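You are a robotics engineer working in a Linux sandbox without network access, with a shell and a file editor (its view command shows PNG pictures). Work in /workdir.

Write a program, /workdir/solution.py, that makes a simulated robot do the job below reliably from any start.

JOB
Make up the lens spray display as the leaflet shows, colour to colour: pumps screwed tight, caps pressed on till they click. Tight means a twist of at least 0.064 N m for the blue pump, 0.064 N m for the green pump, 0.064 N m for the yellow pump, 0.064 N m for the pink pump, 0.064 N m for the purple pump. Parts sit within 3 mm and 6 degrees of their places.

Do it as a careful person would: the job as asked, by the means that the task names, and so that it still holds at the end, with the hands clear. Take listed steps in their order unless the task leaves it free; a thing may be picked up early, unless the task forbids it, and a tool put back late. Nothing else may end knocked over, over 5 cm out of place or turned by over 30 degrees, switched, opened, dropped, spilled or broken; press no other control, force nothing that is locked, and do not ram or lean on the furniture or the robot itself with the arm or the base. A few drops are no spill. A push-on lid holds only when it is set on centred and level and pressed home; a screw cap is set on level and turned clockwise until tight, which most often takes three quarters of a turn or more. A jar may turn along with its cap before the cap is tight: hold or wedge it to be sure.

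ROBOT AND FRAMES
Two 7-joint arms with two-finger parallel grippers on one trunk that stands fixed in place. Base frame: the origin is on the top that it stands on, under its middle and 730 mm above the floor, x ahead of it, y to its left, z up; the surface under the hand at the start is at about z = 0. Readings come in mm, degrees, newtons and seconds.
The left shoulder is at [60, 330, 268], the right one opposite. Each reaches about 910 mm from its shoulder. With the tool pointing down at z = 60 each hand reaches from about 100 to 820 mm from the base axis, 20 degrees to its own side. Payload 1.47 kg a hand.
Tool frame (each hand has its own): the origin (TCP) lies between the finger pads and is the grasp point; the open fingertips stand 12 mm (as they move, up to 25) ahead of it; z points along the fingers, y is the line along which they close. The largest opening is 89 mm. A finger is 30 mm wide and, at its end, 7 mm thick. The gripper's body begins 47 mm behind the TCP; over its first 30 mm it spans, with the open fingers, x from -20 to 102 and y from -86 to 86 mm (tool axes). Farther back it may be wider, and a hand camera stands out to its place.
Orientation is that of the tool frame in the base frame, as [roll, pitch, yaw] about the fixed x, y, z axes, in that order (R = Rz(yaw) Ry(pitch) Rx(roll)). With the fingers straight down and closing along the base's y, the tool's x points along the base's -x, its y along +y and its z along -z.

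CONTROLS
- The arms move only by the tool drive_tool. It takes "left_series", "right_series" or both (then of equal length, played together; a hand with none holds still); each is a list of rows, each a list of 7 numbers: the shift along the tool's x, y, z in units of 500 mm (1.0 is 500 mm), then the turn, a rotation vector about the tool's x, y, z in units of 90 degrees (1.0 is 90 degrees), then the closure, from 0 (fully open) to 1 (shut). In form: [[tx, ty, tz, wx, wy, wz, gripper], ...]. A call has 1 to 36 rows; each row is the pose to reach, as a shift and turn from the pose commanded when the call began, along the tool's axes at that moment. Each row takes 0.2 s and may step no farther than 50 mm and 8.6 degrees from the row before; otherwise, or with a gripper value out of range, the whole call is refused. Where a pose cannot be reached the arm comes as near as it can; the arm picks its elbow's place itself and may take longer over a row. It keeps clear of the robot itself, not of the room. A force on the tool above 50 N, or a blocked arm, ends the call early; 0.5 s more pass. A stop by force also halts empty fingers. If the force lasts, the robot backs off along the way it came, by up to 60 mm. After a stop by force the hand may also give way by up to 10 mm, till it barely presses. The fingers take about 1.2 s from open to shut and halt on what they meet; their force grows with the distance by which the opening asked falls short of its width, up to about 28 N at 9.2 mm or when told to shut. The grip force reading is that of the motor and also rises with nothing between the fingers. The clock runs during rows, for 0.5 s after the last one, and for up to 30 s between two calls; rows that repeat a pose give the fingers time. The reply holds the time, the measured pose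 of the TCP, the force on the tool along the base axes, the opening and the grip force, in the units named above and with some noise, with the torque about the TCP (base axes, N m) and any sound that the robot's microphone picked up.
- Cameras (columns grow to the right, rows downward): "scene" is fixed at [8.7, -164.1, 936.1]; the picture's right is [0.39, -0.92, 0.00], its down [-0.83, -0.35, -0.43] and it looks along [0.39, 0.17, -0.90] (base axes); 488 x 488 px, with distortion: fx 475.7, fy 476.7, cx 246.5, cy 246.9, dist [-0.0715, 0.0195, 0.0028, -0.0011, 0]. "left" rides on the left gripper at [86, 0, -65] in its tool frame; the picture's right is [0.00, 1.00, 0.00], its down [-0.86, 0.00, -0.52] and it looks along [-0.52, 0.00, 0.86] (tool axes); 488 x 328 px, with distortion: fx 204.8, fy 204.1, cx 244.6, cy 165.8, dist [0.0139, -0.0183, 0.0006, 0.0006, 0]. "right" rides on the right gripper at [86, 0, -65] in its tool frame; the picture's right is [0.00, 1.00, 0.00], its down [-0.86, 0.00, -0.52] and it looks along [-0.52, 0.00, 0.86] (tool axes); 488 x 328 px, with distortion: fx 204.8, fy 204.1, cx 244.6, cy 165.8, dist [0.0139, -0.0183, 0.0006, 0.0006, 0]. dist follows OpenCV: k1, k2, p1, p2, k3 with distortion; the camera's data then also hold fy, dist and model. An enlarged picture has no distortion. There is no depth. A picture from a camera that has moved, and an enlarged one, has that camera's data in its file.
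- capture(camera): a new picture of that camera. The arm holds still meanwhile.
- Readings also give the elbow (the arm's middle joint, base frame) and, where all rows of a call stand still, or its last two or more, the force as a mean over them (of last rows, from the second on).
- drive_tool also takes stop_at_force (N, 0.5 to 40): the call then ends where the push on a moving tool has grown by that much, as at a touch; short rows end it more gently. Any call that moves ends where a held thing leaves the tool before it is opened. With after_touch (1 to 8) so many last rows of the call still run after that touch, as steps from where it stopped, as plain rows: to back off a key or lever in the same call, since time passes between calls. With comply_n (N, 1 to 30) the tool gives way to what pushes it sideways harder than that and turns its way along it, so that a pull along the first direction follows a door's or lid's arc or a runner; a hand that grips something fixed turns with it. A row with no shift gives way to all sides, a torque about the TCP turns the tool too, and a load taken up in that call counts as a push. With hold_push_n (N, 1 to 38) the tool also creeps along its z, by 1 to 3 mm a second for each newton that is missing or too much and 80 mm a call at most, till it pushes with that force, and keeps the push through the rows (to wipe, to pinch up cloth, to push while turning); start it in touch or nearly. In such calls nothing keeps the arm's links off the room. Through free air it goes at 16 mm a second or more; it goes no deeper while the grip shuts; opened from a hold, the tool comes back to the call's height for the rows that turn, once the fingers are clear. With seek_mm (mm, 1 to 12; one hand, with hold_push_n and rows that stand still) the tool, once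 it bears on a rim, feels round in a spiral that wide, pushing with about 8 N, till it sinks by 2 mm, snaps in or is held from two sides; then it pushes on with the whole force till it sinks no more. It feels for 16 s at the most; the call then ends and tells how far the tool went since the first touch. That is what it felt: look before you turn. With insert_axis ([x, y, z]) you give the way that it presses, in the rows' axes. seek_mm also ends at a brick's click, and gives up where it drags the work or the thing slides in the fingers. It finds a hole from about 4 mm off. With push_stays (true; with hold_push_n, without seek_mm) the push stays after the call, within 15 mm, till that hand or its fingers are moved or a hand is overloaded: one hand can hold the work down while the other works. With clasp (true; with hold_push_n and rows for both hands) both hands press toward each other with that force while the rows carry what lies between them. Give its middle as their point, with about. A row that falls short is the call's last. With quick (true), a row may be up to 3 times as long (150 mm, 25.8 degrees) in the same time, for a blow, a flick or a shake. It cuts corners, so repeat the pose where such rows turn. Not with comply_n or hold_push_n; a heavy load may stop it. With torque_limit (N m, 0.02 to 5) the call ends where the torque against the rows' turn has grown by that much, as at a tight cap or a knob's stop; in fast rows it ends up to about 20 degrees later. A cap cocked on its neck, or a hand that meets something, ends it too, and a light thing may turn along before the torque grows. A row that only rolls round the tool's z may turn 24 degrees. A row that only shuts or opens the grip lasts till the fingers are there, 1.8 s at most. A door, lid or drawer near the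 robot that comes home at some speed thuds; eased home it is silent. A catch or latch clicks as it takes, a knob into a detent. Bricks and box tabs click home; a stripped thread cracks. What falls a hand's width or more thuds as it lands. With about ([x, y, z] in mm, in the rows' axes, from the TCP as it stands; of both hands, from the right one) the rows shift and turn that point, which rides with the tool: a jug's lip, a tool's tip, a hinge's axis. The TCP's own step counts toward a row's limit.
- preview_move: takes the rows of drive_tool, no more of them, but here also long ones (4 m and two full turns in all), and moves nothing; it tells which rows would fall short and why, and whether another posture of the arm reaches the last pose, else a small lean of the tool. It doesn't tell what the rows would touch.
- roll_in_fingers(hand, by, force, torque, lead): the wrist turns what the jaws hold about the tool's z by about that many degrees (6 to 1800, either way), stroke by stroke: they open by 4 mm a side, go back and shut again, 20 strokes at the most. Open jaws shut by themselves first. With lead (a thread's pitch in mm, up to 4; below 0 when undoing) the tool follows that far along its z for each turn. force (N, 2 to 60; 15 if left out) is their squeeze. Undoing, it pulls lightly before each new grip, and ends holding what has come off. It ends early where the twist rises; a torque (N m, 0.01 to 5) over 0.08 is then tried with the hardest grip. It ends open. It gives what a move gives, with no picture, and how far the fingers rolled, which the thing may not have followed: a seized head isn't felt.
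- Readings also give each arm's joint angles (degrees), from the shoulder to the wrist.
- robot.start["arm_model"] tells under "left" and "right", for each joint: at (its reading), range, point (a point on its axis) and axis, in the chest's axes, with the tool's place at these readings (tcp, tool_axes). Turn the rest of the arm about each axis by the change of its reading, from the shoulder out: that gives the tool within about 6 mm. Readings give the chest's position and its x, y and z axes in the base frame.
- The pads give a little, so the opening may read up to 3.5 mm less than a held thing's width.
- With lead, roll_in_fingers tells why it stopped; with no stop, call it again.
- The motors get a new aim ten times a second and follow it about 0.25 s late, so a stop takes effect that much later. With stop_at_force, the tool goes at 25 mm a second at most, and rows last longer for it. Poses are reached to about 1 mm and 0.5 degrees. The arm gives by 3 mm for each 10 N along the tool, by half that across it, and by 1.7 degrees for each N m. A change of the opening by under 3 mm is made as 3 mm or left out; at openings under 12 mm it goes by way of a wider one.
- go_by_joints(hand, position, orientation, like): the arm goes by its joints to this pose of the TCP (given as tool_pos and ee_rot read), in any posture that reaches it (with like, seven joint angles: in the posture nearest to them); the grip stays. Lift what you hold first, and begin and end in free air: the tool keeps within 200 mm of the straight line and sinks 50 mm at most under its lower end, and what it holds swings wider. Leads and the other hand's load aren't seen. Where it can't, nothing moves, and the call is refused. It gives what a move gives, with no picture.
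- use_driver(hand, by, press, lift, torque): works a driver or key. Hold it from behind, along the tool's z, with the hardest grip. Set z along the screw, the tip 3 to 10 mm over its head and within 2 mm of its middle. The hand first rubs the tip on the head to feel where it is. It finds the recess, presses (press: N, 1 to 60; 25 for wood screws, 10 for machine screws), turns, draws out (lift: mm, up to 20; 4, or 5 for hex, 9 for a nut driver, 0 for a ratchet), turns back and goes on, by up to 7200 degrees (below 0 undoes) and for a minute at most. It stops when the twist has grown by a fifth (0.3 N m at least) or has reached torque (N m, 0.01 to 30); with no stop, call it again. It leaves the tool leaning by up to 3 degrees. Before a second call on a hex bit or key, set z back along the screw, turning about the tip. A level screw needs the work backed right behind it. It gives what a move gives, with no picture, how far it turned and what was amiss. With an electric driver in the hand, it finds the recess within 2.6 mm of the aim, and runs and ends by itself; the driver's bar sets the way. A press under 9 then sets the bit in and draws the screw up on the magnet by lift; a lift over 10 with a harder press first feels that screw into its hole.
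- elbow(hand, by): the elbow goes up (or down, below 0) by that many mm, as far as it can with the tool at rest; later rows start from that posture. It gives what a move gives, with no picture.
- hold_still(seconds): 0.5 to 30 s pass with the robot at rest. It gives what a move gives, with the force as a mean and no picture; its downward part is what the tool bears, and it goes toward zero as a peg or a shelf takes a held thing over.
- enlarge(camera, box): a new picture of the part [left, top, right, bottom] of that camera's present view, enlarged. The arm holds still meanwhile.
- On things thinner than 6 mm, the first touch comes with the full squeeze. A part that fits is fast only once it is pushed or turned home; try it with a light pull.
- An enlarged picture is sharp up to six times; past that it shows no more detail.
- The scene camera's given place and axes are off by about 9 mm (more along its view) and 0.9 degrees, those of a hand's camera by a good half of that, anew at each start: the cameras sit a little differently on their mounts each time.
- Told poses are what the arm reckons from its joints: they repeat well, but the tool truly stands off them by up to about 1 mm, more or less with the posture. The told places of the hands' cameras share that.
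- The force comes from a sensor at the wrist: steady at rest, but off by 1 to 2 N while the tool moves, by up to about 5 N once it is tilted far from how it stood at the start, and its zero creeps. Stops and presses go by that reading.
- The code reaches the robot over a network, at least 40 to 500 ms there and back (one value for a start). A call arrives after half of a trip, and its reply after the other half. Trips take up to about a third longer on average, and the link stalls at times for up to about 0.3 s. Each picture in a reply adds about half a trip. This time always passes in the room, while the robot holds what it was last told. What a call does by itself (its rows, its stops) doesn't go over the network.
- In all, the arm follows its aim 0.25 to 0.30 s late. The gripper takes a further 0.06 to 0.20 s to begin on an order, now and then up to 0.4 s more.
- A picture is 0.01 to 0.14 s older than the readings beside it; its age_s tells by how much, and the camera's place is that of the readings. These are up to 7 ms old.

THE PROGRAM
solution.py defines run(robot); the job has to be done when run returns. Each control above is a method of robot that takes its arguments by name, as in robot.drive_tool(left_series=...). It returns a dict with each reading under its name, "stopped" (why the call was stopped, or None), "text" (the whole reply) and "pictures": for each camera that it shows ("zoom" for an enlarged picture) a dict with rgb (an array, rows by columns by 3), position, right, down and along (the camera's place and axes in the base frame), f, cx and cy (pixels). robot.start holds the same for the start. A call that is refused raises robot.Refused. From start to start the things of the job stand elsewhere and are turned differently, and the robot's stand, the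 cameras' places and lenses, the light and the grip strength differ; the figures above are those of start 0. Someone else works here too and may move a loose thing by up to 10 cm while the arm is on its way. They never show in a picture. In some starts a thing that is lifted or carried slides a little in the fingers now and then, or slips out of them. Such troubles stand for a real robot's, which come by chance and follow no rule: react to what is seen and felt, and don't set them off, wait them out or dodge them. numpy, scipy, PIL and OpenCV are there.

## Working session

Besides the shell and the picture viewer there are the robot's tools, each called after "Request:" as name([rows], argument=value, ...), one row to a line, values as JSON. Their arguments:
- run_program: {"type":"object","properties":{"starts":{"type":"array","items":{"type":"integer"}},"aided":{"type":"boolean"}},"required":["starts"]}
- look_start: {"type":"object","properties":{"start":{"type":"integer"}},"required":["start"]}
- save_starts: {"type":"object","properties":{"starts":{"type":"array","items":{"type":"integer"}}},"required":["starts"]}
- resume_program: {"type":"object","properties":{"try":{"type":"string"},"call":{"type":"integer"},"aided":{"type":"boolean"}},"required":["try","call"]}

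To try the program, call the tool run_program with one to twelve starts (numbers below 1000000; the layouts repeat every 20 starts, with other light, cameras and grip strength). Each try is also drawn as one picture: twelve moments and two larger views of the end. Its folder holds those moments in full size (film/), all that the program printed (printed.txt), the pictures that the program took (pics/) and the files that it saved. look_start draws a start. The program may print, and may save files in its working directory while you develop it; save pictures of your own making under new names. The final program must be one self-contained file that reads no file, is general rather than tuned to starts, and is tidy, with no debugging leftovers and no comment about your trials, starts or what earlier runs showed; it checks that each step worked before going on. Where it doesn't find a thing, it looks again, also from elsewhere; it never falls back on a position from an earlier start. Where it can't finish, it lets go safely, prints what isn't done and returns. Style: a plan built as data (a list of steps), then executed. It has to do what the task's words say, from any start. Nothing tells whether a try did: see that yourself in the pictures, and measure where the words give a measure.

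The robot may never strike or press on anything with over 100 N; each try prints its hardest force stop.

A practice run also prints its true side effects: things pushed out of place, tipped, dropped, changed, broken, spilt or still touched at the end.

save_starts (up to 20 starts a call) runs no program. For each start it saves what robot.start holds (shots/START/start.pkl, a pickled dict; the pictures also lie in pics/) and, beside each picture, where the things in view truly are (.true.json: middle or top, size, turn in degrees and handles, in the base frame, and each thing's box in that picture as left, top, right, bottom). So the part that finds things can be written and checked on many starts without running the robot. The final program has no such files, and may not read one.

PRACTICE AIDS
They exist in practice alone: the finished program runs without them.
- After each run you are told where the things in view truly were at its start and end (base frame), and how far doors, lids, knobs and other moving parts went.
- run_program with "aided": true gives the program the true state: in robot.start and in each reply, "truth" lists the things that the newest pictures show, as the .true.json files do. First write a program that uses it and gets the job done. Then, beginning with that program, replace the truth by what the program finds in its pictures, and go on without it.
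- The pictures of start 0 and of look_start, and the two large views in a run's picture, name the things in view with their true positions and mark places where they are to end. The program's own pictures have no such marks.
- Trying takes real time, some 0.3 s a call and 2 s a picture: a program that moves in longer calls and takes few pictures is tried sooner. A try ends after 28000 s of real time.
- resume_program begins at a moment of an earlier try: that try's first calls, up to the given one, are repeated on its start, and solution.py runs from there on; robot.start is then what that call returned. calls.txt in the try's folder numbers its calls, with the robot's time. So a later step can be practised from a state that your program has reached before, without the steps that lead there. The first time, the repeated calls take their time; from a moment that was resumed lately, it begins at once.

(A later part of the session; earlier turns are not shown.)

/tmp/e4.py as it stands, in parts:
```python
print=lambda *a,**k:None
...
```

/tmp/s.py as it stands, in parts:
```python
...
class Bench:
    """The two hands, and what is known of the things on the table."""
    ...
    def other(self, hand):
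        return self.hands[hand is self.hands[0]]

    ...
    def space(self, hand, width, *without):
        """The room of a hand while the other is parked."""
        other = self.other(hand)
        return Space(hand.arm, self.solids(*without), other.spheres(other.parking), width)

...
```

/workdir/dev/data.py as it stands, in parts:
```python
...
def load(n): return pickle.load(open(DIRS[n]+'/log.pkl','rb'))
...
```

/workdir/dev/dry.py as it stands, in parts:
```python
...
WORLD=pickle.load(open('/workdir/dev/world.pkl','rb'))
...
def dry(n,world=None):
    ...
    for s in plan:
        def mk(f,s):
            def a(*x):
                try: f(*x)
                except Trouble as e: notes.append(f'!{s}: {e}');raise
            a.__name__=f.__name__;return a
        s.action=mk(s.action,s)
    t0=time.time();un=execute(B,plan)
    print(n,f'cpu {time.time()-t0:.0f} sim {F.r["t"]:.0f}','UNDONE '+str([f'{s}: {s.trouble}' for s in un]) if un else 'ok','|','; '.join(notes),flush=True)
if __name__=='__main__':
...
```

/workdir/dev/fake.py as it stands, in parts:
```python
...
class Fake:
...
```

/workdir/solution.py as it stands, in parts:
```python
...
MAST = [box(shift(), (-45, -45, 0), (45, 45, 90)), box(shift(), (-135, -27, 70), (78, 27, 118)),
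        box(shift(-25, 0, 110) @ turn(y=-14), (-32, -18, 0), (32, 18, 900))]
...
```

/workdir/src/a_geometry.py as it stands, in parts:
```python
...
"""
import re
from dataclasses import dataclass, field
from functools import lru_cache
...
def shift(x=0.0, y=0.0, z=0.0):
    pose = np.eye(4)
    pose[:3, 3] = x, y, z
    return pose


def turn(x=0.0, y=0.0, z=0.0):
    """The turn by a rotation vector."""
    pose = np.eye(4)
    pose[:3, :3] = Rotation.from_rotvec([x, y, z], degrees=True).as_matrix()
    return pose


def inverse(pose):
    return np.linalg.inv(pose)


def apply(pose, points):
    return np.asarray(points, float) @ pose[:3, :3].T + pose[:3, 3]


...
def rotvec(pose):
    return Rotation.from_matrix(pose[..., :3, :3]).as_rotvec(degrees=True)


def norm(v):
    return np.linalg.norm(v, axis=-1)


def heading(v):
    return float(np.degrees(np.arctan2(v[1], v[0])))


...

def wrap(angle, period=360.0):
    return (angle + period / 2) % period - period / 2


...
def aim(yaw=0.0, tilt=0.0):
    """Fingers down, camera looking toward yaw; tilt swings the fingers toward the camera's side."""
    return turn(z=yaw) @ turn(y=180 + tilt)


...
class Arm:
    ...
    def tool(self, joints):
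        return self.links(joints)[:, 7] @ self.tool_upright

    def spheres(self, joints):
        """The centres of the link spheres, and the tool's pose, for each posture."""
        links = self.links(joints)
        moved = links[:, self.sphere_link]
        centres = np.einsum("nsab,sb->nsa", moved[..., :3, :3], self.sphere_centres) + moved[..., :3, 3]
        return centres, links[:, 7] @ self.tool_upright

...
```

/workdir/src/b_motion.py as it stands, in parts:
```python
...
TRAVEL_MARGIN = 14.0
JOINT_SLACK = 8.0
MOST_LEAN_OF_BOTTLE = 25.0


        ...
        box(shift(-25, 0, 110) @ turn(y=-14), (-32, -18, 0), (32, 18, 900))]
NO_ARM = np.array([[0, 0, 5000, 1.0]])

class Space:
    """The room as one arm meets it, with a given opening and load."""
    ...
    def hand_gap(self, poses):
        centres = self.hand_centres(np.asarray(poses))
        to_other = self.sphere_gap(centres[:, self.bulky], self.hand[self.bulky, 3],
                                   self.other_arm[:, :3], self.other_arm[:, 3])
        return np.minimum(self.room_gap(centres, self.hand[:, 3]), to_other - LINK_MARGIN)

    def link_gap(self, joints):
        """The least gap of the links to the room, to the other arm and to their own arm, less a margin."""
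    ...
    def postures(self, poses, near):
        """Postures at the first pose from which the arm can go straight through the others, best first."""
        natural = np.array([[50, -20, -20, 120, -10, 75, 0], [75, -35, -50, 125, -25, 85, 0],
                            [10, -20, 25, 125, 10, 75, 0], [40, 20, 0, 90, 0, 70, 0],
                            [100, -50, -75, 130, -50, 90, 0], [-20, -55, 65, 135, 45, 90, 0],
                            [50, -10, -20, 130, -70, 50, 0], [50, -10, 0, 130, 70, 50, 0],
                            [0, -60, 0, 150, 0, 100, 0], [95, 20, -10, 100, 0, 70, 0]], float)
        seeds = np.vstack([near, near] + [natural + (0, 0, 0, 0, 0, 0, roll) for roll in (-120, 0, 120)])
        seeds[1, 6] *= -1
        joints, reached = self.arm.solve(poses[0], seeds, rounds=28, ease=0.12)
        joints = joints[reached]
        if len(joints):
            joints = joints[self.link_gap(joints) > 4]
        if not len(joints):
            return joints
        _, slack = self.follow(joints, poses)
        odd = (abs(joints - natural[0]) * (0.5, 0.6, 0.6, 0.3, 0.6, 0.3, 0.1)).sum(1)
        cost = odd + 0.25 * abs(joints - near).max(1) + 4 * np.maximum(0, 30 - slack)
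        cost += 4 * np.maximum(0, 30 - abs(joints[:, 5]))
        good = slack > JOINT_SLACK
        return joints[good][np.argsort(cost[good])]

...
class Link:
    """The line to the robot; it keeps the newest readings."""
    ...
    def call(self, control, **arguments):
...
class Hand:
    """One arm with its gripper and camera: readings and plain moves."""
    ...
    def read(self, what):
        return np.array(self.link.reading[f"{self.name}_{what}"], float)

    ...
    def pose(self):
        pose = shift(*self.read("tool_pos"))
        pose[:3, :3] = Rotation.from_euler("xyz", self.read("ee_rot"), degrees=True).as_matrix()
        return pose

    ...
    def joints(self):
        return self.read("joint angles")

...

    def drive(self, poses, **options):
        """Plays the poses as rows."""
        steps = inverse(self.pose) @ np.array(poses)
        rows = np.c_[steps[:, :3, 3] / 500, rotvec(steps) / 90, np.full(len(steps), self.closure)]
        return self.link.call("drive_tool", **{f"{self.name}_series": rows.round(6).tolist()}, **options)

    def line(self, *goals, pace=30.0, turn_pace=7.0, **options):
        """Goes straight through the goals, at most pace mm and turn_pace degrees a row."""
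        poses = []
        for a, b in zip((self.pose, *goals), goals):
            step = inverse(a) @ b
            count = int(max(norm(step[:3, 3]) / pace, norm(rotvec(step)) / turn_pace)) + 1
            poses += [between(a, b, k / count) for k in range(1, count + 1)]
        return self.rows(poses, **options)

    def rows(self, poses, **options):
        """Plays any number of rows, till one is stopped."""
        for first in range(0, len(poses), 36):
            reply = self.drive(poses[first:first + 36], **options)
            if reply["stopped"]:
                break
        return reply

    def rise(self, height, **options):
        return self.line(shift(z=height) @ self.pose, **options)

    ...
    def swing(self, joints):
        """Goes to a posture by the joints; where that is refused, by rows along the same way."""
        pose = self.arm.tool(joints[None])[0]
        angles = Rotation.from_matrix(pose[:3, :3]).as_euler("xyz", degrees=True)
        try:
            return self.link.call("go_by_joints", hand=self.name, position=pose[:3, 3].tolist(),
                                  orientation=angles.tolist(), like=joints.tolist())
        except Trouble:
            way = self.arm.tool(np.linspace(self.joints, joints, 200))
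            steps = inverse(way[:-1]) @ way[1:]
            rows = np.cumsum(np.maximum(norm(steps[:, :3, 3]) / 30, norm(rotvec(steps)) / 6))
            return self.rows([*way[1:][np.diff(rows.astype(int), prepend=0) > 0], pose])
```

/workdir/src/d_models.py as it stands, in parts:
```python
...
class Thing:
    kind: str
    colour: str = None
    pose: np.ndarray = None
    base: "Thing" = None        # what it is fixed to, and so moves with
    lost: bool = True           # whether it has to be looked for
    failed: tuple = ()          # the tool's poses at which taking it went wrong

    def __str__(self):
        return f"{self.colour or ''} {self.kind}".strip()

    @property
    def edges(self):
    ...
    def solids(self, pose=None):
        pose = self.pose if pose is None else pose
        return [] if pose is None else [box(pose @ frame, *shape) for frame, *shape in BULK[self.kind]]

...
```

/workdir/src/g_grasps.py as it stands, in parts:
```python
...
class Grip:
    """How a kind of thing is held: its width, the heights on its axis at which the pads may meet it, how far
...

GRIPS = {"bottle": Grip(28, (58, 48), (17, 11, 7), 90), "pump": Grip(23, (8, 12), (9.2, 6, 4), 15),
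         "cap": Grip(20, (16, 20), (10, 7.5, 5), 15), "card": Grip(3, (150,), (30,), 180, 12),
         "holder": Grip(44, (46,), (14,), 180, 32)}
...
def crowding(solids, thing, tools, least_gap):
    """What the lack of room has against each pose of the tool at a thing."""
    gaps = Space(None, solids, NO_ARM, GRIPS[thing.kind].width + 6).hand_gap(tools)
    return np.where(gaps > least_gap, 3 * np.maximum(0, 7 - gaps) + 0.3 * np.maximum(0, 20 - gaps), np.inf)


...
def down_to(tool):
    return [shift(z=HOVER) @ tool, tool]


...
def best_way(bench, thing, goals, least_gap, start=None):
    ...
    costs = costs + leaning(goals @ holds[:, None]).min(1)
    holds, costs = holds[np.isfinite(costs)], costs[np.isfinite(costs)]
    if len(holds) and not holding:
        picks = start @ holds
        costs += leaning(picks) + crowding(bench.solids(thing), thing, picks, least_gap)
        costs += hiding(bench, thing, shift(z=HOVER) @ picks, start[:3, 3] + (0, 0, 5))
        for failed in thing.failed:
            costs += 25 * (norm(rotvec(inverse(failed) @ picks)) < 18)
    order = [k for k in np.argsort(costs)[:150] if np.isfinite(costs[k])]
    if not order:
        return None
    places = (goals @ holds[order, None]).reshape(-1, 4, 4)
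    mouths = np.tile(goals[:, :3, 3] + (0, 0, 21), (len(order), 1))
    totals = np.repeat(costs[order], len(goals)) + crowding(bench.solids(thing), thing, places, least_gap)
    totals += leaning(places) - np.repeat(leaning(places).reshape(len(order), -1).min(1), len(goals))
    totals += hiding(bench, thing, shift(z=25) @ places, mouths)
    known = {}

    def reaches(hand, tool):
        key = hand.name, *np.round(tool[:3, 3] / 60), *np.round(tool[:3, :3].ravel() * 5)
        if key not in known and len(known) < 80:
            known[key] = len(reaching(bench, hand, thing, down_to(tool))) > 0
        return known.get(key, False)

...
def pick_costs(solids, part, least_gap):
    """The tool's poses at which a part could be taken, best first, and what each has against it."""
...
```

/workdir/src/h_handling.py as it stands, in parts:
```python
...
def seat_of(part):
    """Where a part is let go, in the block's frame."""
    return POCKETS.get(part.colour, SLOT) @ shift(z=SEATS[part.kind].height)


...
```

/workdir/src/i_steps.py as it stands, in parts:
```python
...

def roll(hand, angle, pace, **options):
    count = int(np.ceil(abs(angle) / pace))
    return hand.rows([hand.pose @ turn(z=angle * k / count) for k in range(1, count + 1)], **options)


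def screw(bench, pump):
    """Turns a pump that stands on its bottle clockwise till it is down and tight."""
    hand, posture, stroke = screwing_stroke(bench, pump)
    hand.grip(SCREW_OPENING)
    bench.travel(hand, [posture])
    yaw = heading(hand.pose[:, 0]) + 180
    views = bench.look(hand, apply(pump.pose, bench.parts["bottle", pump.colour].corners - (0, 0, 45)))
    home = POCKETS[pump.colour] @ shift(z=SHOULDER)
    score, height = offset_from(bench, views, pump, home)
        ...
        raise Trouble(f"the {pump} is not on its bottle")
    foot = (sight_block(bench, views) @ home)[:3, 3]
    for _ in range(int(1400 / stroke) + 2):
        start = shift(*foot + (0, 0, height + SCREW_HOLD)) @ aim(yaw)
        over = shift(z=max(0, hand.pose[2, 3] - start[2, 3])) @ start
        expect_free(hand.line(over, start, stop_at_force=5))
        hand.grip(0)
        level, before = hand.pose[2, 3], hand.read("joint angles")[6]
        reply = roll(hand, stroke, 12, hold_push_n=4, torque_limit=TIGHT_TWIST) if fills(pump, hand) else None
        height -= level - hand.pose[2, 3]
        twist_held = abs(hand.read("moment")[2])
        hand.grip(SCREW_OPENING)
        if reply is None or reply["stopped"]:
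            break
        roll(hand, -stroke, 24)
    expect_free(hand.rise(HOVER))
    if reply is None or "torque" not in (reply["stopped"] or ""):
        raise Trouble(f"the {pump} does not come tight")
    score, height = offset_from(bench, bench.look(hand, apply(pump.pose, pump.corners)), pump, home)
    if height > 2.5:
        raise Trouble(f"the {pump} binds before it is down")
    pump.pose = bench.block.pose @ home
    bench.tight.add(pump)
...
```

```bash
cd /workdir; python3 - <<'EOF'
s=open('src/b_motion.py').read()
a=s.index('    def drive(self');b=s.index('    def line(self')
s=s[:a]+'''    def play(self, shifts, turns, **options):
        rows = np.c_[np.divide(shifts, 500), np.divide(turns, 90), np.full(len(shifts), self.closure)]
        return self.link.call("drive_tool", **{f"{self.name}_series": rows.round(6).tolist()}, **options)

    def drive(self, poses, **options):
        """Plays any number of poses as rows, till one is stopped."""
        for first in range(0, len(poses), 36):
            steps = inverse(self.pose) @ np.array(poses[first:first + 36])
            reply = self.play(steps[:, :3, 3], rotvec(steps), **options)
            if reply["stopped"]:
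                break
        return reply

    def roll(self, angle, pace, **options):
        """Turns about the tool's z, at most pace degrees a row."""
        turns = np.linspace((0, 0, 0), (0, 0, angle), int(np.ceil(abs(angle) / pace)) + 1)[1:]
        return self.play(np.zeros_like(turns), turns, **options)

'''+s[b:]
a=s.index('    def rows(self');b=s.index('    def rise(self')
s=s[:a]+s[b:]
s=s.replace('self.rows(','self.drive(')
open('src/b_motion.py','w').write(s)
s=open('src/i_steps.py').read()
a=s.index('def roll(hand');b=s.index('def screw(bench')
s=s[:a]+s[b:]
s=s.replace('roll(hand, stroke','hand.roll(stroke').replace('roll(hand, -stroke','hand.roll(-stroke')
open('src/i_steps.py','w').write(s)
EOF
sed -i "s/'; '.join(notes),flush/'; '.join(notes)[:900],flush/" dev/dry.py
export OMP_NUM_THREADS=1 OPENBLAS_NUM_THREADS=1; (timeout 570 python3 dev/dry.py 20 21 22 23 24 25 26 27 28 29 > /tmp/d1 2>&1 &  timeout 570 python3 dev/dry.py 30 32 33 34 35 36 37 38 39 > /tmp/d2 2>&1; wait); cat /tmp/d1 /tmp/d2
```

```text
/workdir/src/f_bench.py:90: UserWarning: Gimbal lock detected. Setting third angle to zero since it is not possible to uniquely determine all angles.
  self.go(hand, postures)
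/workdir/src/b_motion.py:197: UserWarning: Gimbal lock detected. Setting third angle to zero since it is not possible to uniquely determine all angles.
  reply = getattr(self.robot, control)(**arguments)
/workdir/dev/dry.py:15: UserWarning: Gimbal lock detected. Setting third angle to zero since it is not possible to uniquely determine all angles.
  d0(**k)
20 cpu 10 sim 571 ok | yellow pump:l 10/80 g8.9/6.7; purple pump:r 0/90 g6.6/6.7
21 cpu 11 sim 631 ok | ASIDE yellow cap; purple bottle:l 40/40 g40.0/9.9; blue pump:l 11/80 g12.6/6.7; green pump:r 1/90 g7.3/6.7; !fit pump yellow: the yellow pump is hard to get at; pink pump:r 21/70 g8.4/5.4; SLIDE [48.  0.]; yellow pump:r 1/90 g6.4/6.7; SLIDE [-48.  -0.]
22 cpu 81 sim 569 UNDONE ['press cap purple: no hand can get at the purple cap'] | yellow pump:r 11/80 g9.2/6.7; !fit pump pink: the pink pump is hard to get at; purple pump:r 12/80 g5.2/6.7; SLIDE [  8. -60.]; pink pump:r 11/80 g10.9/6.7; !press cap purple: the purple cap is hard to get at; !press cap purple: no hand can get at the purple cap; !press cap purple: no hand can get at the purple cap; !press cap purple: no hand can get at the purple cap; !press cap purple: no hand can get at the purple cap; !press cap purple: no hand can get at the purple cap; SLIDE [-8. 60.]
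23 cpu 13 sim 606 ok | green pump:l 19/70 g11.1/6.6; yellow pump:l 11/80 g10.3/6.7; !fit pump pink: the pink pump is hard to get at; purple pump:r 18/80 g4.5/5.9; ASIDE pink pump; pink pump:l 10/80 g11.2/6.7
24 cpu 13 sim 628 ok | !fit pump green: the green pump is hard to get at; yellow pump:l 12/80 g8.5/6.7; pink pump:l 11/80 g8.6/6.7; !fit pump purple: the purple pump is hard to get at; SLIDE [ -8. 100.]; green pump:l 20/70 g9.7/6.0; SLIDE [-44.  36.]; purple pump:l 13/80 g6.9/6.7; SLIDE [  52. -136.]
25 cpu 12 sim 617 ok | !fit pump blue: the blue pump is hard to get at; green pump:l 21/70 g8.6/5.2; pink pump:l 11/80 g6.6/6.7; purple pump:l 1/90 g8.9/6.7; SLIDE [48.  0.]; blue pump:l 11/80 g10.6/6.7; SLIDE [-48.  -0.]
26 cpu 61 sim 611 UNDONE ['press cap pink: no hand can get at the pink cap'] | blue pump:l 20/70 g7.1/6.3; !fit pump green: the green pump is hard to get at; yellow pump:l 21/70 g10.1/5.6; !fit pump purple: the purple pump is hard to get at; SLIDE [-32.  -0.]; green pump:r 2/90 g5.2/6.7; ASIDE purple pump; purple pump:r 15/90 g9.0/6.7; !press cap blue: the blue cap is hard to get at; !press cap pink: the pink cap is hard to get at; SLIDE [24.  0.]; !press cap pink: no hand can get at the pink cap; !press cap pink: no hand can get at the pink cap; !press cap pink: no hand can get at the pink cap; !press cap pink: no hand can get at the pink cap; !press cap pink: no hand can get at the pink cap; SLIDE [8. 0.]
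27 cpu 9 sim 606 ok | blue pump:r 10/80 g8.8/6.7; yellow pump:r 0/90 g4.4/6.7
28 cpu 11 sim 601 ok | green pump:r 11/80 g7.0/6.7; !fit pump yellow: the yellow pump is hard to get at; pink pump:l 1/90 g23.7/6.8; ASIDE yellow pump; yellow pump:r 20/70 g11.4/6.1
29 cpu 11 sim 608 ok | green bottle:l 40/40 g35.3/16.8; blue pump:l 11/80 g6.7/6.7; !fit pump green: the green pump is hard to get at; pink pump:l 11/80 g11.1/6.7; SLIDE [-24. -20.]; green pump:l 10/80 g4.6/6.7; SLIDE [24. 20.]
30 cpu 10 sim 573 ok | green pump:r 11/80 g8.1/6.7; yellow pump:r 18/80 g6.7/4.0; purple pump:r 20/70 g10.1/6.2
32 cpu 12 sim 650 ok | blue pump:r 11/80 g8.1/6.7; !fit pump green: the green pump is hard to get at; yellow pump:r 11/80 g8.0/6.7; !fit pump pink: the pink pump is hard to get at; purple pump:r 20/70 g9.0/6.1; ASIDE green pump; SLIDE [ -16. -160.]; pink pump:r 10/80 g10.3/6.7; SLIDE [ 16. 160.]
/workdir/src/f_bench.py:90: UserWarning: Gimbal lock detected. Setting third angle to zero since it is not possible to uniquely determine all angles.
  self.go(hand, postures)
/workdir/src/b_motion.py:197: UserWarning: Gimbal lock detected. Setting third angle to zero since it is not possible to uniquely determine all angles.
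  reply = getattr(self.robot, control)(**arguments)
/workdir/dev/dry.py:15: UserWarning: Gimbal lock detected. Setting third angle to zero since it is not possible to uniquely determine all angles.
  d0(**k)
33 cpu 10 sim 572 ok | blue pump:l 8/90 g5.6/6.8; pink pump:l 15/90 g7.8/6.7
34 cpu 10 sim 602 ok | blue pump:r 22/70 g10.4/5.1; yellow pump:r 10/80 g4.8/6.7; !fit pump pink: the pink pump is hard to get at; stroke purple pump 150.0; SLIDE [-40.   0.]; pink pump:r 20/70 g6.1/6.2; SLIDE [40. -0.]
35 cpu 11 sim 589 ok | pink pump:r 12/80 g11.1/6.7; purple pump:r 10/80 g7.2/6.6
36 cpu 17 sim 645 ok | !fit pump green: the green pump is hard to get at; yellow pump:l 20/70 g9.9/6.2; !fit pump pink: the pink pump is hard to get at; ASIDE green pump; green pump:r 20/70 g4.4/6.1; SLIDE [48. -0.]; pink pump:r 11/80 g11.0/6.7; !press cap pink: the pink cap is hard to get at; ASIDE pink cap; SLIDE [-48.   0.]
37 cpu 11 sim 584 ok | blue pump:l 15/90 g5.9/4.1; yellow pump:l 11/80 g10.1/6.7; pink pump:r 20/70 g10.0/6.1; purple pump:r 15/90 g8.9/6.7
38 cpu 12 sim 616 ok | !fit pump blue: the blue pump is hard to get at; !fit pump yellow: the yellow pump is hard to get at; purple pump:r 10/80 g9.8/6.7; ASIDE blue pump; SLIDE [-8. 60.]; yellow pump:l 12/80 g8.4/6.7; SLIDE [  8. -60.]
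39 cpu 195 sim 49 UNDONE ['seat bottle blue: the left arm finds no way there', 'seat bottle green: the left arm finds no way there', 'seat bottle yellow: the left arm finds no way there', 'seat bottle pink: the left arm finds no way there', 'seat bottle purple: the left arm finds no way there', 'fit pump blue: the left arm finds no way there', 'fit pump green: the left arm finds no way there', 'fit pump yellow: the left arm finds no way there', 'fit pump pink: the left arm finds no way there', 'fit pump purple: the left arm finds no way there', 'press cap blue: the left arm finds no way there', 'press cap green: the left arm finds no way there', 'press cap yellow: the left arm finds no way there', 'press cap pink: the left arm finds no way there', 'press cap purple: the left arm finds no way there', 'put holder back: the left arm finds no way there', 'slot card: the left arm finds no way there', 'withdraw: the left arm finds no way there'] | !seat bottle blue: the left arm finds no way there
```

```bash
cd /workdir; python3 - <<'EOF'
s=open('src/b_motion.py').read()
s=s.replace('''        angles = Rotation.from_matrix(pose[:3, :3]).as_euler("xyz", degrees=True)
''','')
s=s.replace("orientation=angles.tolist()","orientation=roll_pitch_yaw(pose)")
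open('src/b_motion.py','w').write(s)
s=open('src/a_geometry.py').read()
s=s.replace('''def wrap(''','''def roll_pitch_yaw(pose):
    yaw, pitch = heading(pose[:, 0]), heading((norm(pose[:2, 0]), -pose[2, 0]))
    return [heading((turn(y=-pitch) @ turn(z=-yaw) @ pose)[1:3, 1]), pitch, yaw]


def wrap(''')
open('src/a_geometry.py','w').write(s)
EOF
cat > /tmp/t1.py <<'EOF'
import sys;sys.argv=['x'];__name__='x'
exec(open('/workdir/dev/dry.py').read())
for k in range(5):
    R=np.eye(4);R[:3,:3]=Rotation.random().as_matrix() if k else aim(33,90)[:3,:3];print(abs(Rotation.from_euler('xyz',roll_pitch_yaw(R),degrees=True).as_matrix()-R[:3,:3]).max())
go0=Bench.go
def go(self,hand,postures):
    try: go0(self,hand,postures)
    except Trouble:
        o=self.other(hand);S=Space(hand.arm,self.solids()+[LOOSE_THINGS],o.spheres(o.joints),hand.width)
        q=np.array([hand.joints,*postures[:3]]);print(hand.name,q,S.link_gap(q),S.hand_gap(hand.arm.tool(q)),hand.arm.tool(q)[:,:3,3],hand.parking);raise SystemExit
Bench.go=go
dry(39)
EOF
python3 /tmp/t1.py 2>&1 | tail -30
```

```text
Traceback (most recent call last):
  File "/tmp/t1.py", line 2, in <module>
    exec(open('/workdir/dev/dry.py').read())
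    ~~~~^^^^^^^^^^^^^^^^^^^^^^^^^^^^^^^^^^^^
  File "<string>", line 2, in <module>
  File "<string>", line 3, in <module>
  File "/workdir/src/d_models.py", line 92, in <module>
    @dataclass(eq=False)
     ~~~~~~~~~^^^^^^^^^^
AttributeError: 'NoneType' object has no attribute '__dict__'. Did you mean: '__dir__'?
```

```bash
cd /workdir; sed -i 's/base: "Thing" = None        #/base: object = None         #/' src/d_models.py; python3 /tmp/t1.py 2>&1 | tail -30
```

```text
1.1102230246251565e-16
2.220446049250313e-16
1.1102230246251565e-16
5.551115123125783e-16
1.6653345369377348e-16
left [[ 91.55 -31.3   10.35 158.84 161.71 -53.62 101.52]
 [ 49.31 -18.61 -13.3  148.09  19.79  41.45 106.44]
 [ 58.56 -19.67 -22.45 148.36  15.06  40.51 110.01]
 [ 61.48 -20.13 -25.35 148.43  13.4   40.25 111.26]] [32. 32. 32. 32.] [40. 40. 40. 40.] [[119.34 179.42 169.4 ]
 [344.54  64.5  177.17]
 [344.54  64.5  177.17]
 [344.54  64.5  177.17]] [ 39.51 -43.81 -19.79 135.32 -22.59  91.2  115.86]
```

```bash
cd /workdir; python3 - <<'EOF'
s=open('src/b_motion.py').read()
s=s.replace('''        joints = joints[reached]
        if len(joints):''','''        joints = joints[reached & (joints[:, 5] > LEAST_WRIST_BEND)]
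        if len(joints):''')
s=s.replace("JOINT_SLACK = 8.0\n","JOINT_SLACK = 8.0\nLEAST_WRIST_BEND = 15.0\n")
s=s.replace("NO_ARM = ","WRIST = np.array([[0, 0, -150, 54.0]])\nNO_ARM = ")
open('src/b_motion.py','w').write(s)
s=open('src/g_grasps.py').read()
s=s.replace("NO_ARM, GRIPS[thing.kind].width + 6).hand_gap(tools)","NO_ARM, GRIPS[thing.kind].width + 6, WRIST).hand_gap(tools)")
s=s.replace('''    order = [k for k in np.argsort(costs)[:150] if np.isfinite(costs[k])]
''','''    order = best_of_each_attitude(holds, costs)[:120]
''')
s=s.replace('''@dataclass
class Way:''','''def best_of_each_attitude(tools, costs):
    """The numbers of the usable poses, best first, with no more than three that are turned alike."""
    order, counts = [], Counter()
    for k in np.argsort(costs)[:np.isfinite(costs).sum()]:
        counts[attitude := tuple(tools[k, :3, :3].round(2).flat)] += 1
        if counts[attitude] <= 3:
            order.append(k)
    return order


@dataclass
class Way:''')
s=s.replace("len(known) < 80","len(known) < 160").replace("Grip(23, (8, 12)","Grip(23, (8, 13)")
open('src/g_grasps.py','w').write(s)
s=open('src/a_geometry.py').read()
s=s.replace("import re\n","from collections import Counter\n")
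open('src/a_geometry.py','w').write(s)
EOF
python3 - <<'EOF'
import sys;sys.argv=['x'];__name__='x'
exec(open('/workdir/dev/off.py').read())
st=load(22)[0][2]
class R: start=st
h=Hand(Link(R),'left');c,t=h.arm.spheres(h.joints[None]);print(apply(inverse(t[0]),c[0])[-8:])
EOF
cat > dev/alldry.sh <<'EOF'
export OMP_NUM_THREADS=1 OPENBLAS_NUM_THREADS=1; (timeout 570 python3 dev/dry.py 20 21 22 23 24 25 26 27 28 29 > /tmp/d1 2>&1 &  timeout 570 python3 dev/dry.py 30 32 33 34 35 36 37 38 39 > /tmp/d2 2>&1; wait); cat /tmp/d1 /tmp/d2 | cut -c1-${1:-600}
EOF
bash dev/alldry.sh
```

```text
[[  69.13  118.84 -263.47]
 [  37.47   89.68 -246.97]
 [  66.34   37.09 -247.31]
 [  31.43   17.57 -247.3 ]
 [  -0.      0.01 -272.3 ]
 [   0.      0.01 -232.3 ]
 [   0.01    0.   -192.3 ]
 [  -0.18   -0.02 -152.3 ]]
/workdir/src/b_motion.py:199: UserWarning: Gimbal lock detected. Setting third angle to zero since it is not possible to uniquely determine all angles.
  reply = getattr(self.robot, control)(**arguments)
/workdir/dev/dry.py:15: UserWarning: Gimbal lock detected. Setting third angle to zero since it is not possible to uniquely determine all angles.
  d0(**k)
20 cpu 9 sim 572 ok | yellow pump:l 10/80 g8.9/6.7; purple pump:r 0/90 g6.6/6.7
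21 cpu 11 sim 626 ok | ASIDE yellow cap; purple bottle:l 40/40 g40.0/9.9; blue pump:l 21/70 g12.8/6.4; green pump:r 1/90 g6.8/6.7; !fit pump yellow: the yellow pump is hard to get at; pink pump:r 21/70 g8.3/6.4; SLIDE [48.  0.]; yellow pump:r 1/90 g5.5/6.7; SLIDE [-48.  -0.]
22 cpu 11 sim 590 ok | yellow pump:r 11/80 g9.3/6.7; !fit pump pink: the pink pump is hard to get at; purple pump:l 22/70 g10.4/6.1; SLIDE [  8. -60.]; pink pump:r 21/70 g12.0/6.7; purple cap:r 20/20 g0.8/5.5; SLIDE [-8. 60.]
23 cpu 12 sim 627 ok | green pump:l 19/70 g11.1/6.8; yellow pump:l 21/70 g11.6/6.5; !fit pump pink: the pink pump is hard to get at; !fit pump purple: the purple pump is hard to get at; ASIDE pink pump; pink pump:l 10/80 g11.2/6.7; ASIDE purple pump; purple pump:r 10/80 g11.2/6.7
24 cpu 11 sim 631 ok | !fit pump green: the green pump is hard to get at; yellow pump:l 22/70 g10.0/6.1; pink pump:l 21/70 g8.7/6.5; !fit pump purple: the purple pump is hard to get at; SLIDE [ -8. 100.]; green pump:l 20/70 g9.7/6.8; SLIDE [-44.  36.]; purple pump:l 13/80 g6.9/6.7; SLIDE [  52. -136.]
25 cpu 11 sim 613 ok | !fit pump blue: the blue pump is hard to get at; green pump:l 21/70 g8.1/6.2; pink pump:l 21/70 g6.0/6.7; purple pump:l 1/90 g8.8/6.7; SLIDE [48.  0.]; blue pump:l 21/70 g10.4/6.4; SLIDE [-48.  -0.]
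26 cpu 60 sim 606 UNDONE ['press cap pink: no hand can get at the pink cap'] | blue pump:l 20/70 g6.8/6.8; !fit pump green: the green pump is hard to get at; yellow pump:l 21/70 g9.5/6.6; pink pump:l 21/70 g9.2/6.5; !fit pump purple: the purple pump is hard to get at; SLIDE [-32.  -0.]; green pump:r 2/90 g4.9/6.7; ASIDE purple pump; purple pump:r 15/90 g8.6/6.7; !press cap blue: the blue cap is hard to get at; !press cap pink: the pink cap is hard to get at; SLIDE [24.  0.]; !press cap pink: no hand can get at the pink cap; !press cap pink: no hand can get at the pink cap; !press cap pink: no 
27 cpu 10 sim 600 ok | blue pump:r 10/80 g8.7/6.7; yellow pump:r 0/90 g4.3/6.7
28 cpu 12 sim 603 ok | green pump:r 21/70 g8.2/6.4; !fit pump yellow: the yellow pump is hard to get at; pink pump:l 1/90 g10.8/4.4; ASIDE yellow pump; yellow pump:r 20/70 g11.4/6.8
29 cpu 11 sim 611 ok | green bottle:l 40/40 g35.3/16.8; blue pump:l 11/80 g6.4/6.7; !fit pump green: the green pump is hard to get at; pink pump:l 21/70 g12.8/6.7; SLIDE [-24. -20.]; green pump:l 10/80 g4.5/6.7; SLIDE [24. 20.]
30 cpu 9 sim 563 ok | green pump:r 21/70 g8.3/6.6; yellow pump:r 18/80 g6.4/4.7; pink pump:r 20/70 g9.7/6.8; purple pump:r 20/70 g10.2/6.8
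32 cpu 10 sim 629 ok | blue pump:r 11/80 g7.9/6.7; !fit pump green: the green pump is hard to get at; yellow pump:r 11/80 g7.9/6.7; !fit pump pink: the pink pump is hard to get at; purple pump:r 20/70 g9.0/6.8; ASIDE green pump; SLIDE [ -16. -160.]; pink pump:r 20/70 g10.5/6.8; SLIDE [ 16. 160.]
/workdir/src/b_motion.py:199: UserWarning: Gimbal lock detected. Setting third angle to zero since it is not possible to uniquely determine all angles.
  reply = getattr(self.robot, control)(**arguments)
/workdir/dev/dry.py:15: UserWarning: Gimbal lock detected. Setting third angle to zero since it is not possible to uniquely determine all angles.
  d0(**k)
33 cpu 10 sim 569 ok | blue pump:l 8/90 g5.3/6.8; pink pump:l 15/90 g7.9/6.7
34 cpu 9 sim 609 ok | blue pump:r 22/70 g9.8/6.1; green pump:l 21/70 g11.3/6.5; yellow pump:r 13/80 g8.3/6.7; !fit pump pink: the pink pump is hard to get at; stroke purple pump 150.0; SLIDE [-40.   0.]; pink pump:r 20/70 g6.0/6.8; SLIDE [40. -0.]
35 cpu 11 sim 587 ok | green pump:r 20/70 g8.4/6.8; pink pump:r 12/80 g11.0/6.7; purple pump:r 10/80 g7.2/6.7
36 cpu 13 sim 622 ok | blue pump:l 20/70 g11.5/6.8; !fit pump green: the green pump is hard to get at; yellow pump:l 20/70 g9.9/6.8; !fit pump pink: the pink pump is hard to get at; purple pump:l 20/70 g9.7/6.8; ASIDE green pump; green pump:l 20/70 g11.4/6.8; SLIDE [48. -0.]; pink pump:r 21/70 g11.1/6.8; SLIDE [-48.   0.]
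37 cpu 11 sim 584 ok | blue pump:l 15/90 g5.9/4.1; yellow pump:l 21/70 g8.9/6.5; pink pump:r 20/70 g10.0/6.8; purple pump:r 15/90 g8.7/6.7
38 cpu 12 sim 613 ok | !fit pump blue: the blue pump is hard to get at; green pump:l 21/70 g11.5/6.4; !fit pump yellow: the yellow pump is hard to get at; purple pump:r 20/70 g9.9/6.8; ASIDE blue pump; blue pump:l 20/70 g11.4/6.8; SLIDE [-8. 60.]; yellow pump:l 12/80 g8.4/6.7; SLIDE [  8. -60.]
39 cpu 10 sim 598 ok | green pump:r 0/90 g10.4/6.7; yellow pump:l 15/90 g4.0/6.7; pink pump:r 11/80 g10.3/5.9; purple pump:l 15/90 g4.3/4.1
```

```bash
cd /workdir; cat > /tmp/t1.py <<'EOF'
import sys;sys.argv=['x'];__name__='x'
exec(open('/workdir/dev/dry.py').read())
def bench_of(n):
    th,cl=WORLD[n];st={k:v for k,v in load(n)[0][2].items() if k!='pictures'};b=Bench(Fake(globals(),st))
    b.fixtures=MAST+[(*s[:2],False) for s in cl]
    for k,c,p in th:
        if k=='leaflet': b.fixtures=b.fixtures+Thing(k).solids(p)
        else:
            t=b.parts.get((k,c)) or getattr(b,k);t.pose,t.lost=p,False
    for h in b.hands: h.mount=shift(86,0,-65)
    return b
for n,c in((26,'pink'),(22,'purple')):
  b=bench_of(n);p=b.parts['cap',c];print(p.pose[:3,3])
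  for q in b.parts.values():
    if q.kind!='cap':q.pose=b.block.pose@seat_of(q)
  P,C=pick_costs(b.solids(p),p,1.5);o=best_of_each_attitude(P,C);print(len(P),len(o))
  for k in o[:75:3]:
    T=P[k];r=[]
    for h in b.hands:
        S=b.space(h,26,p);r+=[S.hand_gap([shift(z=z)@T for z in(0,30,60,100)]).round().tolist(),len(S.postures(down_to(T),h.joints))]
    print(round(C[k]),T[:3,2],T[:3,0],r)
EOF
python3 /tmp/t1.py
```

```text
[ 90.17 -13.71  -0.  ]
302 175
7 [-0.5  -0.06 -0.87] [ 0.86  0.1  -0.5 ] [[10.0, 1.0, -10.0, -2.0], 25, [10.0, 1.0, -10.0, -2.0], 27]
7 [-0.46  0.2  -0.87] [ 0.79 -0.35 -0.5 ] [[8.0, -3.0, -9.0, -3.0], 26, [8.0, -3.0, -9.0, -3.0], 27]
7 [-0.49  0.07 -0.87] [-0.86  0.13  0.5 ] [[7.0, 1.0, -6.0, -1.0], 18, [7.0, 1.0, -6.0, -1.0], 21]
8 [-0.3   0.4  -0.87] [-0.52  0.7   0.5 ] [[7.0, -6.0, -14.0, -5.0], 9, [7.0, -6.0, -14.0, -5.0], 11]
9 [-0.5   0.4  -0.77] [-0.6   0.48  0.64] [[12.0, -5.0, -14.0, -4.0], 10, [12.0, -5.0, -14.0, -4.0], 17]
9 [-0.64  0.09 -0.77] [-0.76  0.11  0.64] [[12.0, 1.0, -7.0, -0.0], 17, [12.0, 1.0, -7.0, -0.0], 20]
9 [-0.38  0.52 -0.77] [-0.46  0.62  0.64] [[10.0, -6.0, -16.0, -6.0], 9, [10.0, -6.0, -16.0, -6.0], 9]
10 [-0.52 -0.38 -0.77] [ 0.62  0.46 -0.64] [[9.0, -4.0, -16.0, -3.0], 23, [9.0, -4.0, -16.0, -3.0], 26]
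10 [-0.24  0.6  -0.77] [ 0.28 -0.71 -0.64] [[8.0, -6.0, -14.0, -7.0], 26, [8.0, -6.0, -14.0, -7.0], 0]
10 [-0.49  0.07 -0.87] [-0.86  0.13  0.5 ] [[11.0, -1.0, -6.0, 2.0], 18, [11.0, -1.0, -6.0, 2.0], 21]
11 [-0.46  0.62 -0.64] [-0.38  0.52  0.77] [[16.0, -5.0, -16.0, -6.0], 9, [16.0, -5.0, -16.0, -6.0], 6]
12 [-0.7   0.31 -0.64] [-0.59  0.26  0.77] [[15.0, -1.0, -9.0, -2.0], 12, [15.0, -1.0, -9.0, -2.0], 16]
12 [-0.28  0.71 -0.64] [-0.24  0.6   0.77] [[13.0, -6.0, -14.0, -7.0], 7, [13.0, -6.0, -14.0, -7.0], 0]
13 [-0.5  -0.06 -0.87] [ 0.86  0.1  -0.5 ] [[10.0, -1.0, -11.0, 0.0], 26, [10.0, -1.0, -11.0, 0.0], 28]
13 [-0.39  0.31 -0.87] [ 0.68 -0.54 -0.5 ] [[5.0, -4.0, -14.0, -5.0], 26, [5.0, -4.0, -14.0, -5.0], 19]
13 [-0.46  0.2  -0.87] [-0.79  0.35  0.5 ] [[10.0, -5.0, -10.0, -2.0], 14, [10.0, -5.0, -10.0, -2.0], 21]
13 [-0.39  0.31 -0.87] [ 0.68 -0.54 -0.5 ] [[7.0, -6.0, -14.0, -2.0], 26, [7.0, -6.0, -14.0, -2.0], 19]
13 [-0.6  -0.24 -0.77] [-0.71 -0.28  0.64] [[11.0, -4.0, -14.0, 0.0], 20, [11.0, -4.0, -14.0, 0.0], 13]
13 [-0.48 -0.6  -0.64] [-0.4  -0.5   0.77] [[9.0, -5.0, -14.0, -6.0], 14, [9.0, -5.0, -14.0, -6.0], 7]
13 [-0.47 -0.18 -0.87] [-0.81 -0.32  0.5 ] [[6.0, -3.0, -14.0, -1.0], 20, [6.0, -3.0, -14.0, -1.0], 17]
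14 [-0.38  0.52 -0.77] [-0.46  0.62  0.64] [[8.0, -7.0, -16.0, -3.0], 9, [8.0, -7.0, -16.0, -3.0], 9]
14 [-0.64  0.09 -0.77] [-0.76  0.11  0.64] [[14.0, -1.0, -7.0, 1.0], 17, [14.0, -1.0, -7.0, 1.0], 20]
15 [-0.64 -0.07 -0.77] [ 0.76  0.09 -0.64] [[12.0, -2.0, -11.0, 0.0], 25, [12.0, -2.0, -11.0, 0.0], 27]
15 [-0.6  -0.24 -0.77] [-0.71 -0.28  0.64] [[11.0, -2.0, -15.0, -1.0], 20, [11.0, -2.0, -15.0, -1.0], 13]
15 [-0.39  0.31 -0.87] [ 0.68 -0.54 -0.5 ] [[7.0, -7.0, -15.0, -3.0], 26, [7.0, -7.0, -15.0, -3.0], 19]
[163.57 289.41  -0.  ]
1528 768
0 [-0.  0. -1.] [-0.24 -0.97 -0.  ] [[21.0, 30.0, 40.0, 40.0], 0, [-8.0, -8.0, -8.0, -8.0], 0]
0 [-0.  0. -1.] [0.24 0.97 0.  ] [[21.0, 30.0, 40.0, 40.0], 0, [-8.0, -8.0, -8.0, -8.0], 0]
0 [-0.08 -0.15 -0.98] [ 0.48  0.86 -0.17] [[23.0, 32.0, 40.0, 40.0], 0, [-4.0, -4.0, -3.0, -3.0], 0]
0 [ 0.08  0.15 -0.98] [0.48 0.86 0.17] [[22.0, 32.0, 40.0, 40.0], 0, [-10.0, -10.0, -9.0, -9.0], 0]
1 [-0.  0. -1.] [ 0.7   0.72 -0.  ] [[18.0, 27.0, 40.0, 40.0], 0, [-2.0, -2.0, -1.0, -1.0], 0]
1 [-0.12 -0.12 -0.98] [-0.69 -0.71  0.17] [[18.0, 28.0, 40.0, 40.0], 0, [7.0, 6.0, 7.0, 7.0], 0]
1 [ 0.12  0.12 -0.98] [0.69 0.71 0.17] [[17.0, 28.0, 40.0, 40.0], 0, [-8.0, -9.0, -9.0, -9.0], 0]
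2 [ 0.   -0.17 -0.98] [ 0.01 -0.98  0.17] [[16.0, 28.0, 40.0, 40.0], 0, [-8.0, -9.0, -9.0, -9.0], 0]
2 [ 0.17  0.3  -0.94] [0.46 0.82 0.34] [[22.0, 34.0, 40.0, 40.0], 0, [-10.0, -10.0, -8.0, -8.0], 23]
2 [ 0.08  0.33 -0.94] [-0.23 -0.91 -0.34] [[20.0, 35.0, 40.0, 40.0], 0, [1.0, 1.0, 2.0, 2.0], 12]
2 [-0.08 -0.33 -0.94] [-0.23 -0.91  0.34] [[20.0, 32.0, 40.0, 40.0], 0, [-9.0, -9.0, -8.0, -8.0], 0]
2 [-0.  0. -1.] [-0.86 -0.51  0.  ] [[14.0, 24.0, 40.0, 40.0], 0, [5.0, 4.0, 4.0, 4.0], 0]
2 [-0.15 -0.09 -0.98] [ 0.85  0.51 -0.17] [[14.0, 25.0, 40.0, 40.0], 0, [14.0, 16.0, 16.0, 16.0], 0]
2 [ 0.24  0.25 -0.94] [-0.65 -0.67 -0.34] [[17.0, 30.0, 40.0, 40.0], 0, [-14.0, -14.0, -15.0, -15.0], 0]
3 [ 0.05 -0.17 -0.98] [-0.27  0.95 -0.17] [[13.0, 26.0, 40.0, 40.0], 0, [-9.0, -10.0, -10.0, -10.0], 0]
3 [-0.24 -0.25 -0.94] [ 0.65  0.67 -0.34] [[17.0, 29.0, 40.0, 40.0], 0, [15.0, 15.0, 16.0, 16.0], 0]
3 [ 0.17  0.   -0.98] [-0.98 -0.01 -0.17] [[12.0, 26.0, 40.0, 40.0], 0, [-36.0, -38.0, -40.0, -40.0], 0]
3 [-0.01  0.34 -0.94] [ 0.01 -0.94 -0.34] [[16.0, 32.0, 40.0, 40.0], 0, [15.0, 14.0, 16.0, 16.0], 17]
3 [-0.  0. -1.] [ 0.51 -0.86 -0.  ] [[11.0, 23.0, 40.0, 40.0], 0, [0.0, -0.0, 0.0, 0.0], 0]
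3 [-0.12  0.12 -0.98] [-0.71  0.69  0.17] [[12.0, 25.0, 40.0, 40.0], 0, [-28.0, -29.0, -29.0, -29.0], 19]
3 [-0.  0. -1.] [-0.72  0.7   0.  ] [[10.0, 23.0, 40.0, 40.0], 0, [-37.0, -35.0, -34.0, -34.0], 0]
3 [-0.17 -0.05 -0.98] [-0.95 -0.27  0.17] [[11.0, 23.0, 40.0, 40.0], 0, [-11.0, -13.0, -13.0, -13.0], 0]
3 [ 0.01 -0.34 -0.94] [-0.01  0.94 -0.34] [[15.0, 29.0, 40.0, 40.0], 0, [-14.0, -14.0, -15.0, -15.0], 0]
3 [-0.17 -0.   -0.98] [-0.98 -0.01  0.17] [[11.0, 25.0, 40.0, 40.0], 0, [-28.0, -30.0, -30.0, -30.0], 0]
3 [-0.15  0.08 -0.98] [ 0.86 -0.48 -0.17] [[11.0, 27.0, 40.0, 40.0], 0, [11.0, 10.0, 10.0, 10.0], 0]
```

Request:
look_start(start=26)

```text
t: 0.0
left_tool_pos: [424.7, 182.2, 277.6]
left_ee_rot: [180.0, 0.0, 179.9]
left_contact_force: [0.0, 0.0, 0.0]
left_moment: [0.0, 0.0, 0.0]
left_gripper_width: 88.9
left_gripper_force: 0.1
left_joint angles: [38.8, -16.8, -14.9, 125.4, -4.5, 70.9, -154.1]
left_elbow: [40.1, 363.1, 563.0]
right_tool_pos: [430.5, -261.9, 252.3]
right_ee_rot: [-180.0, 0.0, -180.0]
right_contact_force: [0.0, 0.0, 0.0]
right_moment: [0.0, 0.0, 0.0]
right_gripper_width: 88.9
right_gripper_force: 0.0
right_joint angles: [76.8, -36.4, -54.4, 130.2, -30.0, 75.2, -143.2]
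right_elbow: [68.0, -485.1, 522.1]
chest position: [-0.0, -0.0, 268.0]
chest axes: [[1.0, 0.0004, 0.0], [-0.0004, 1.0, 0.0], [0.0, 0.0, 1.0]]
pictures: runs/025_start26/pics/000_scene.png, runs/025_start26/pics/000_right.png, runs/025_start26/pics/000_left.png
```

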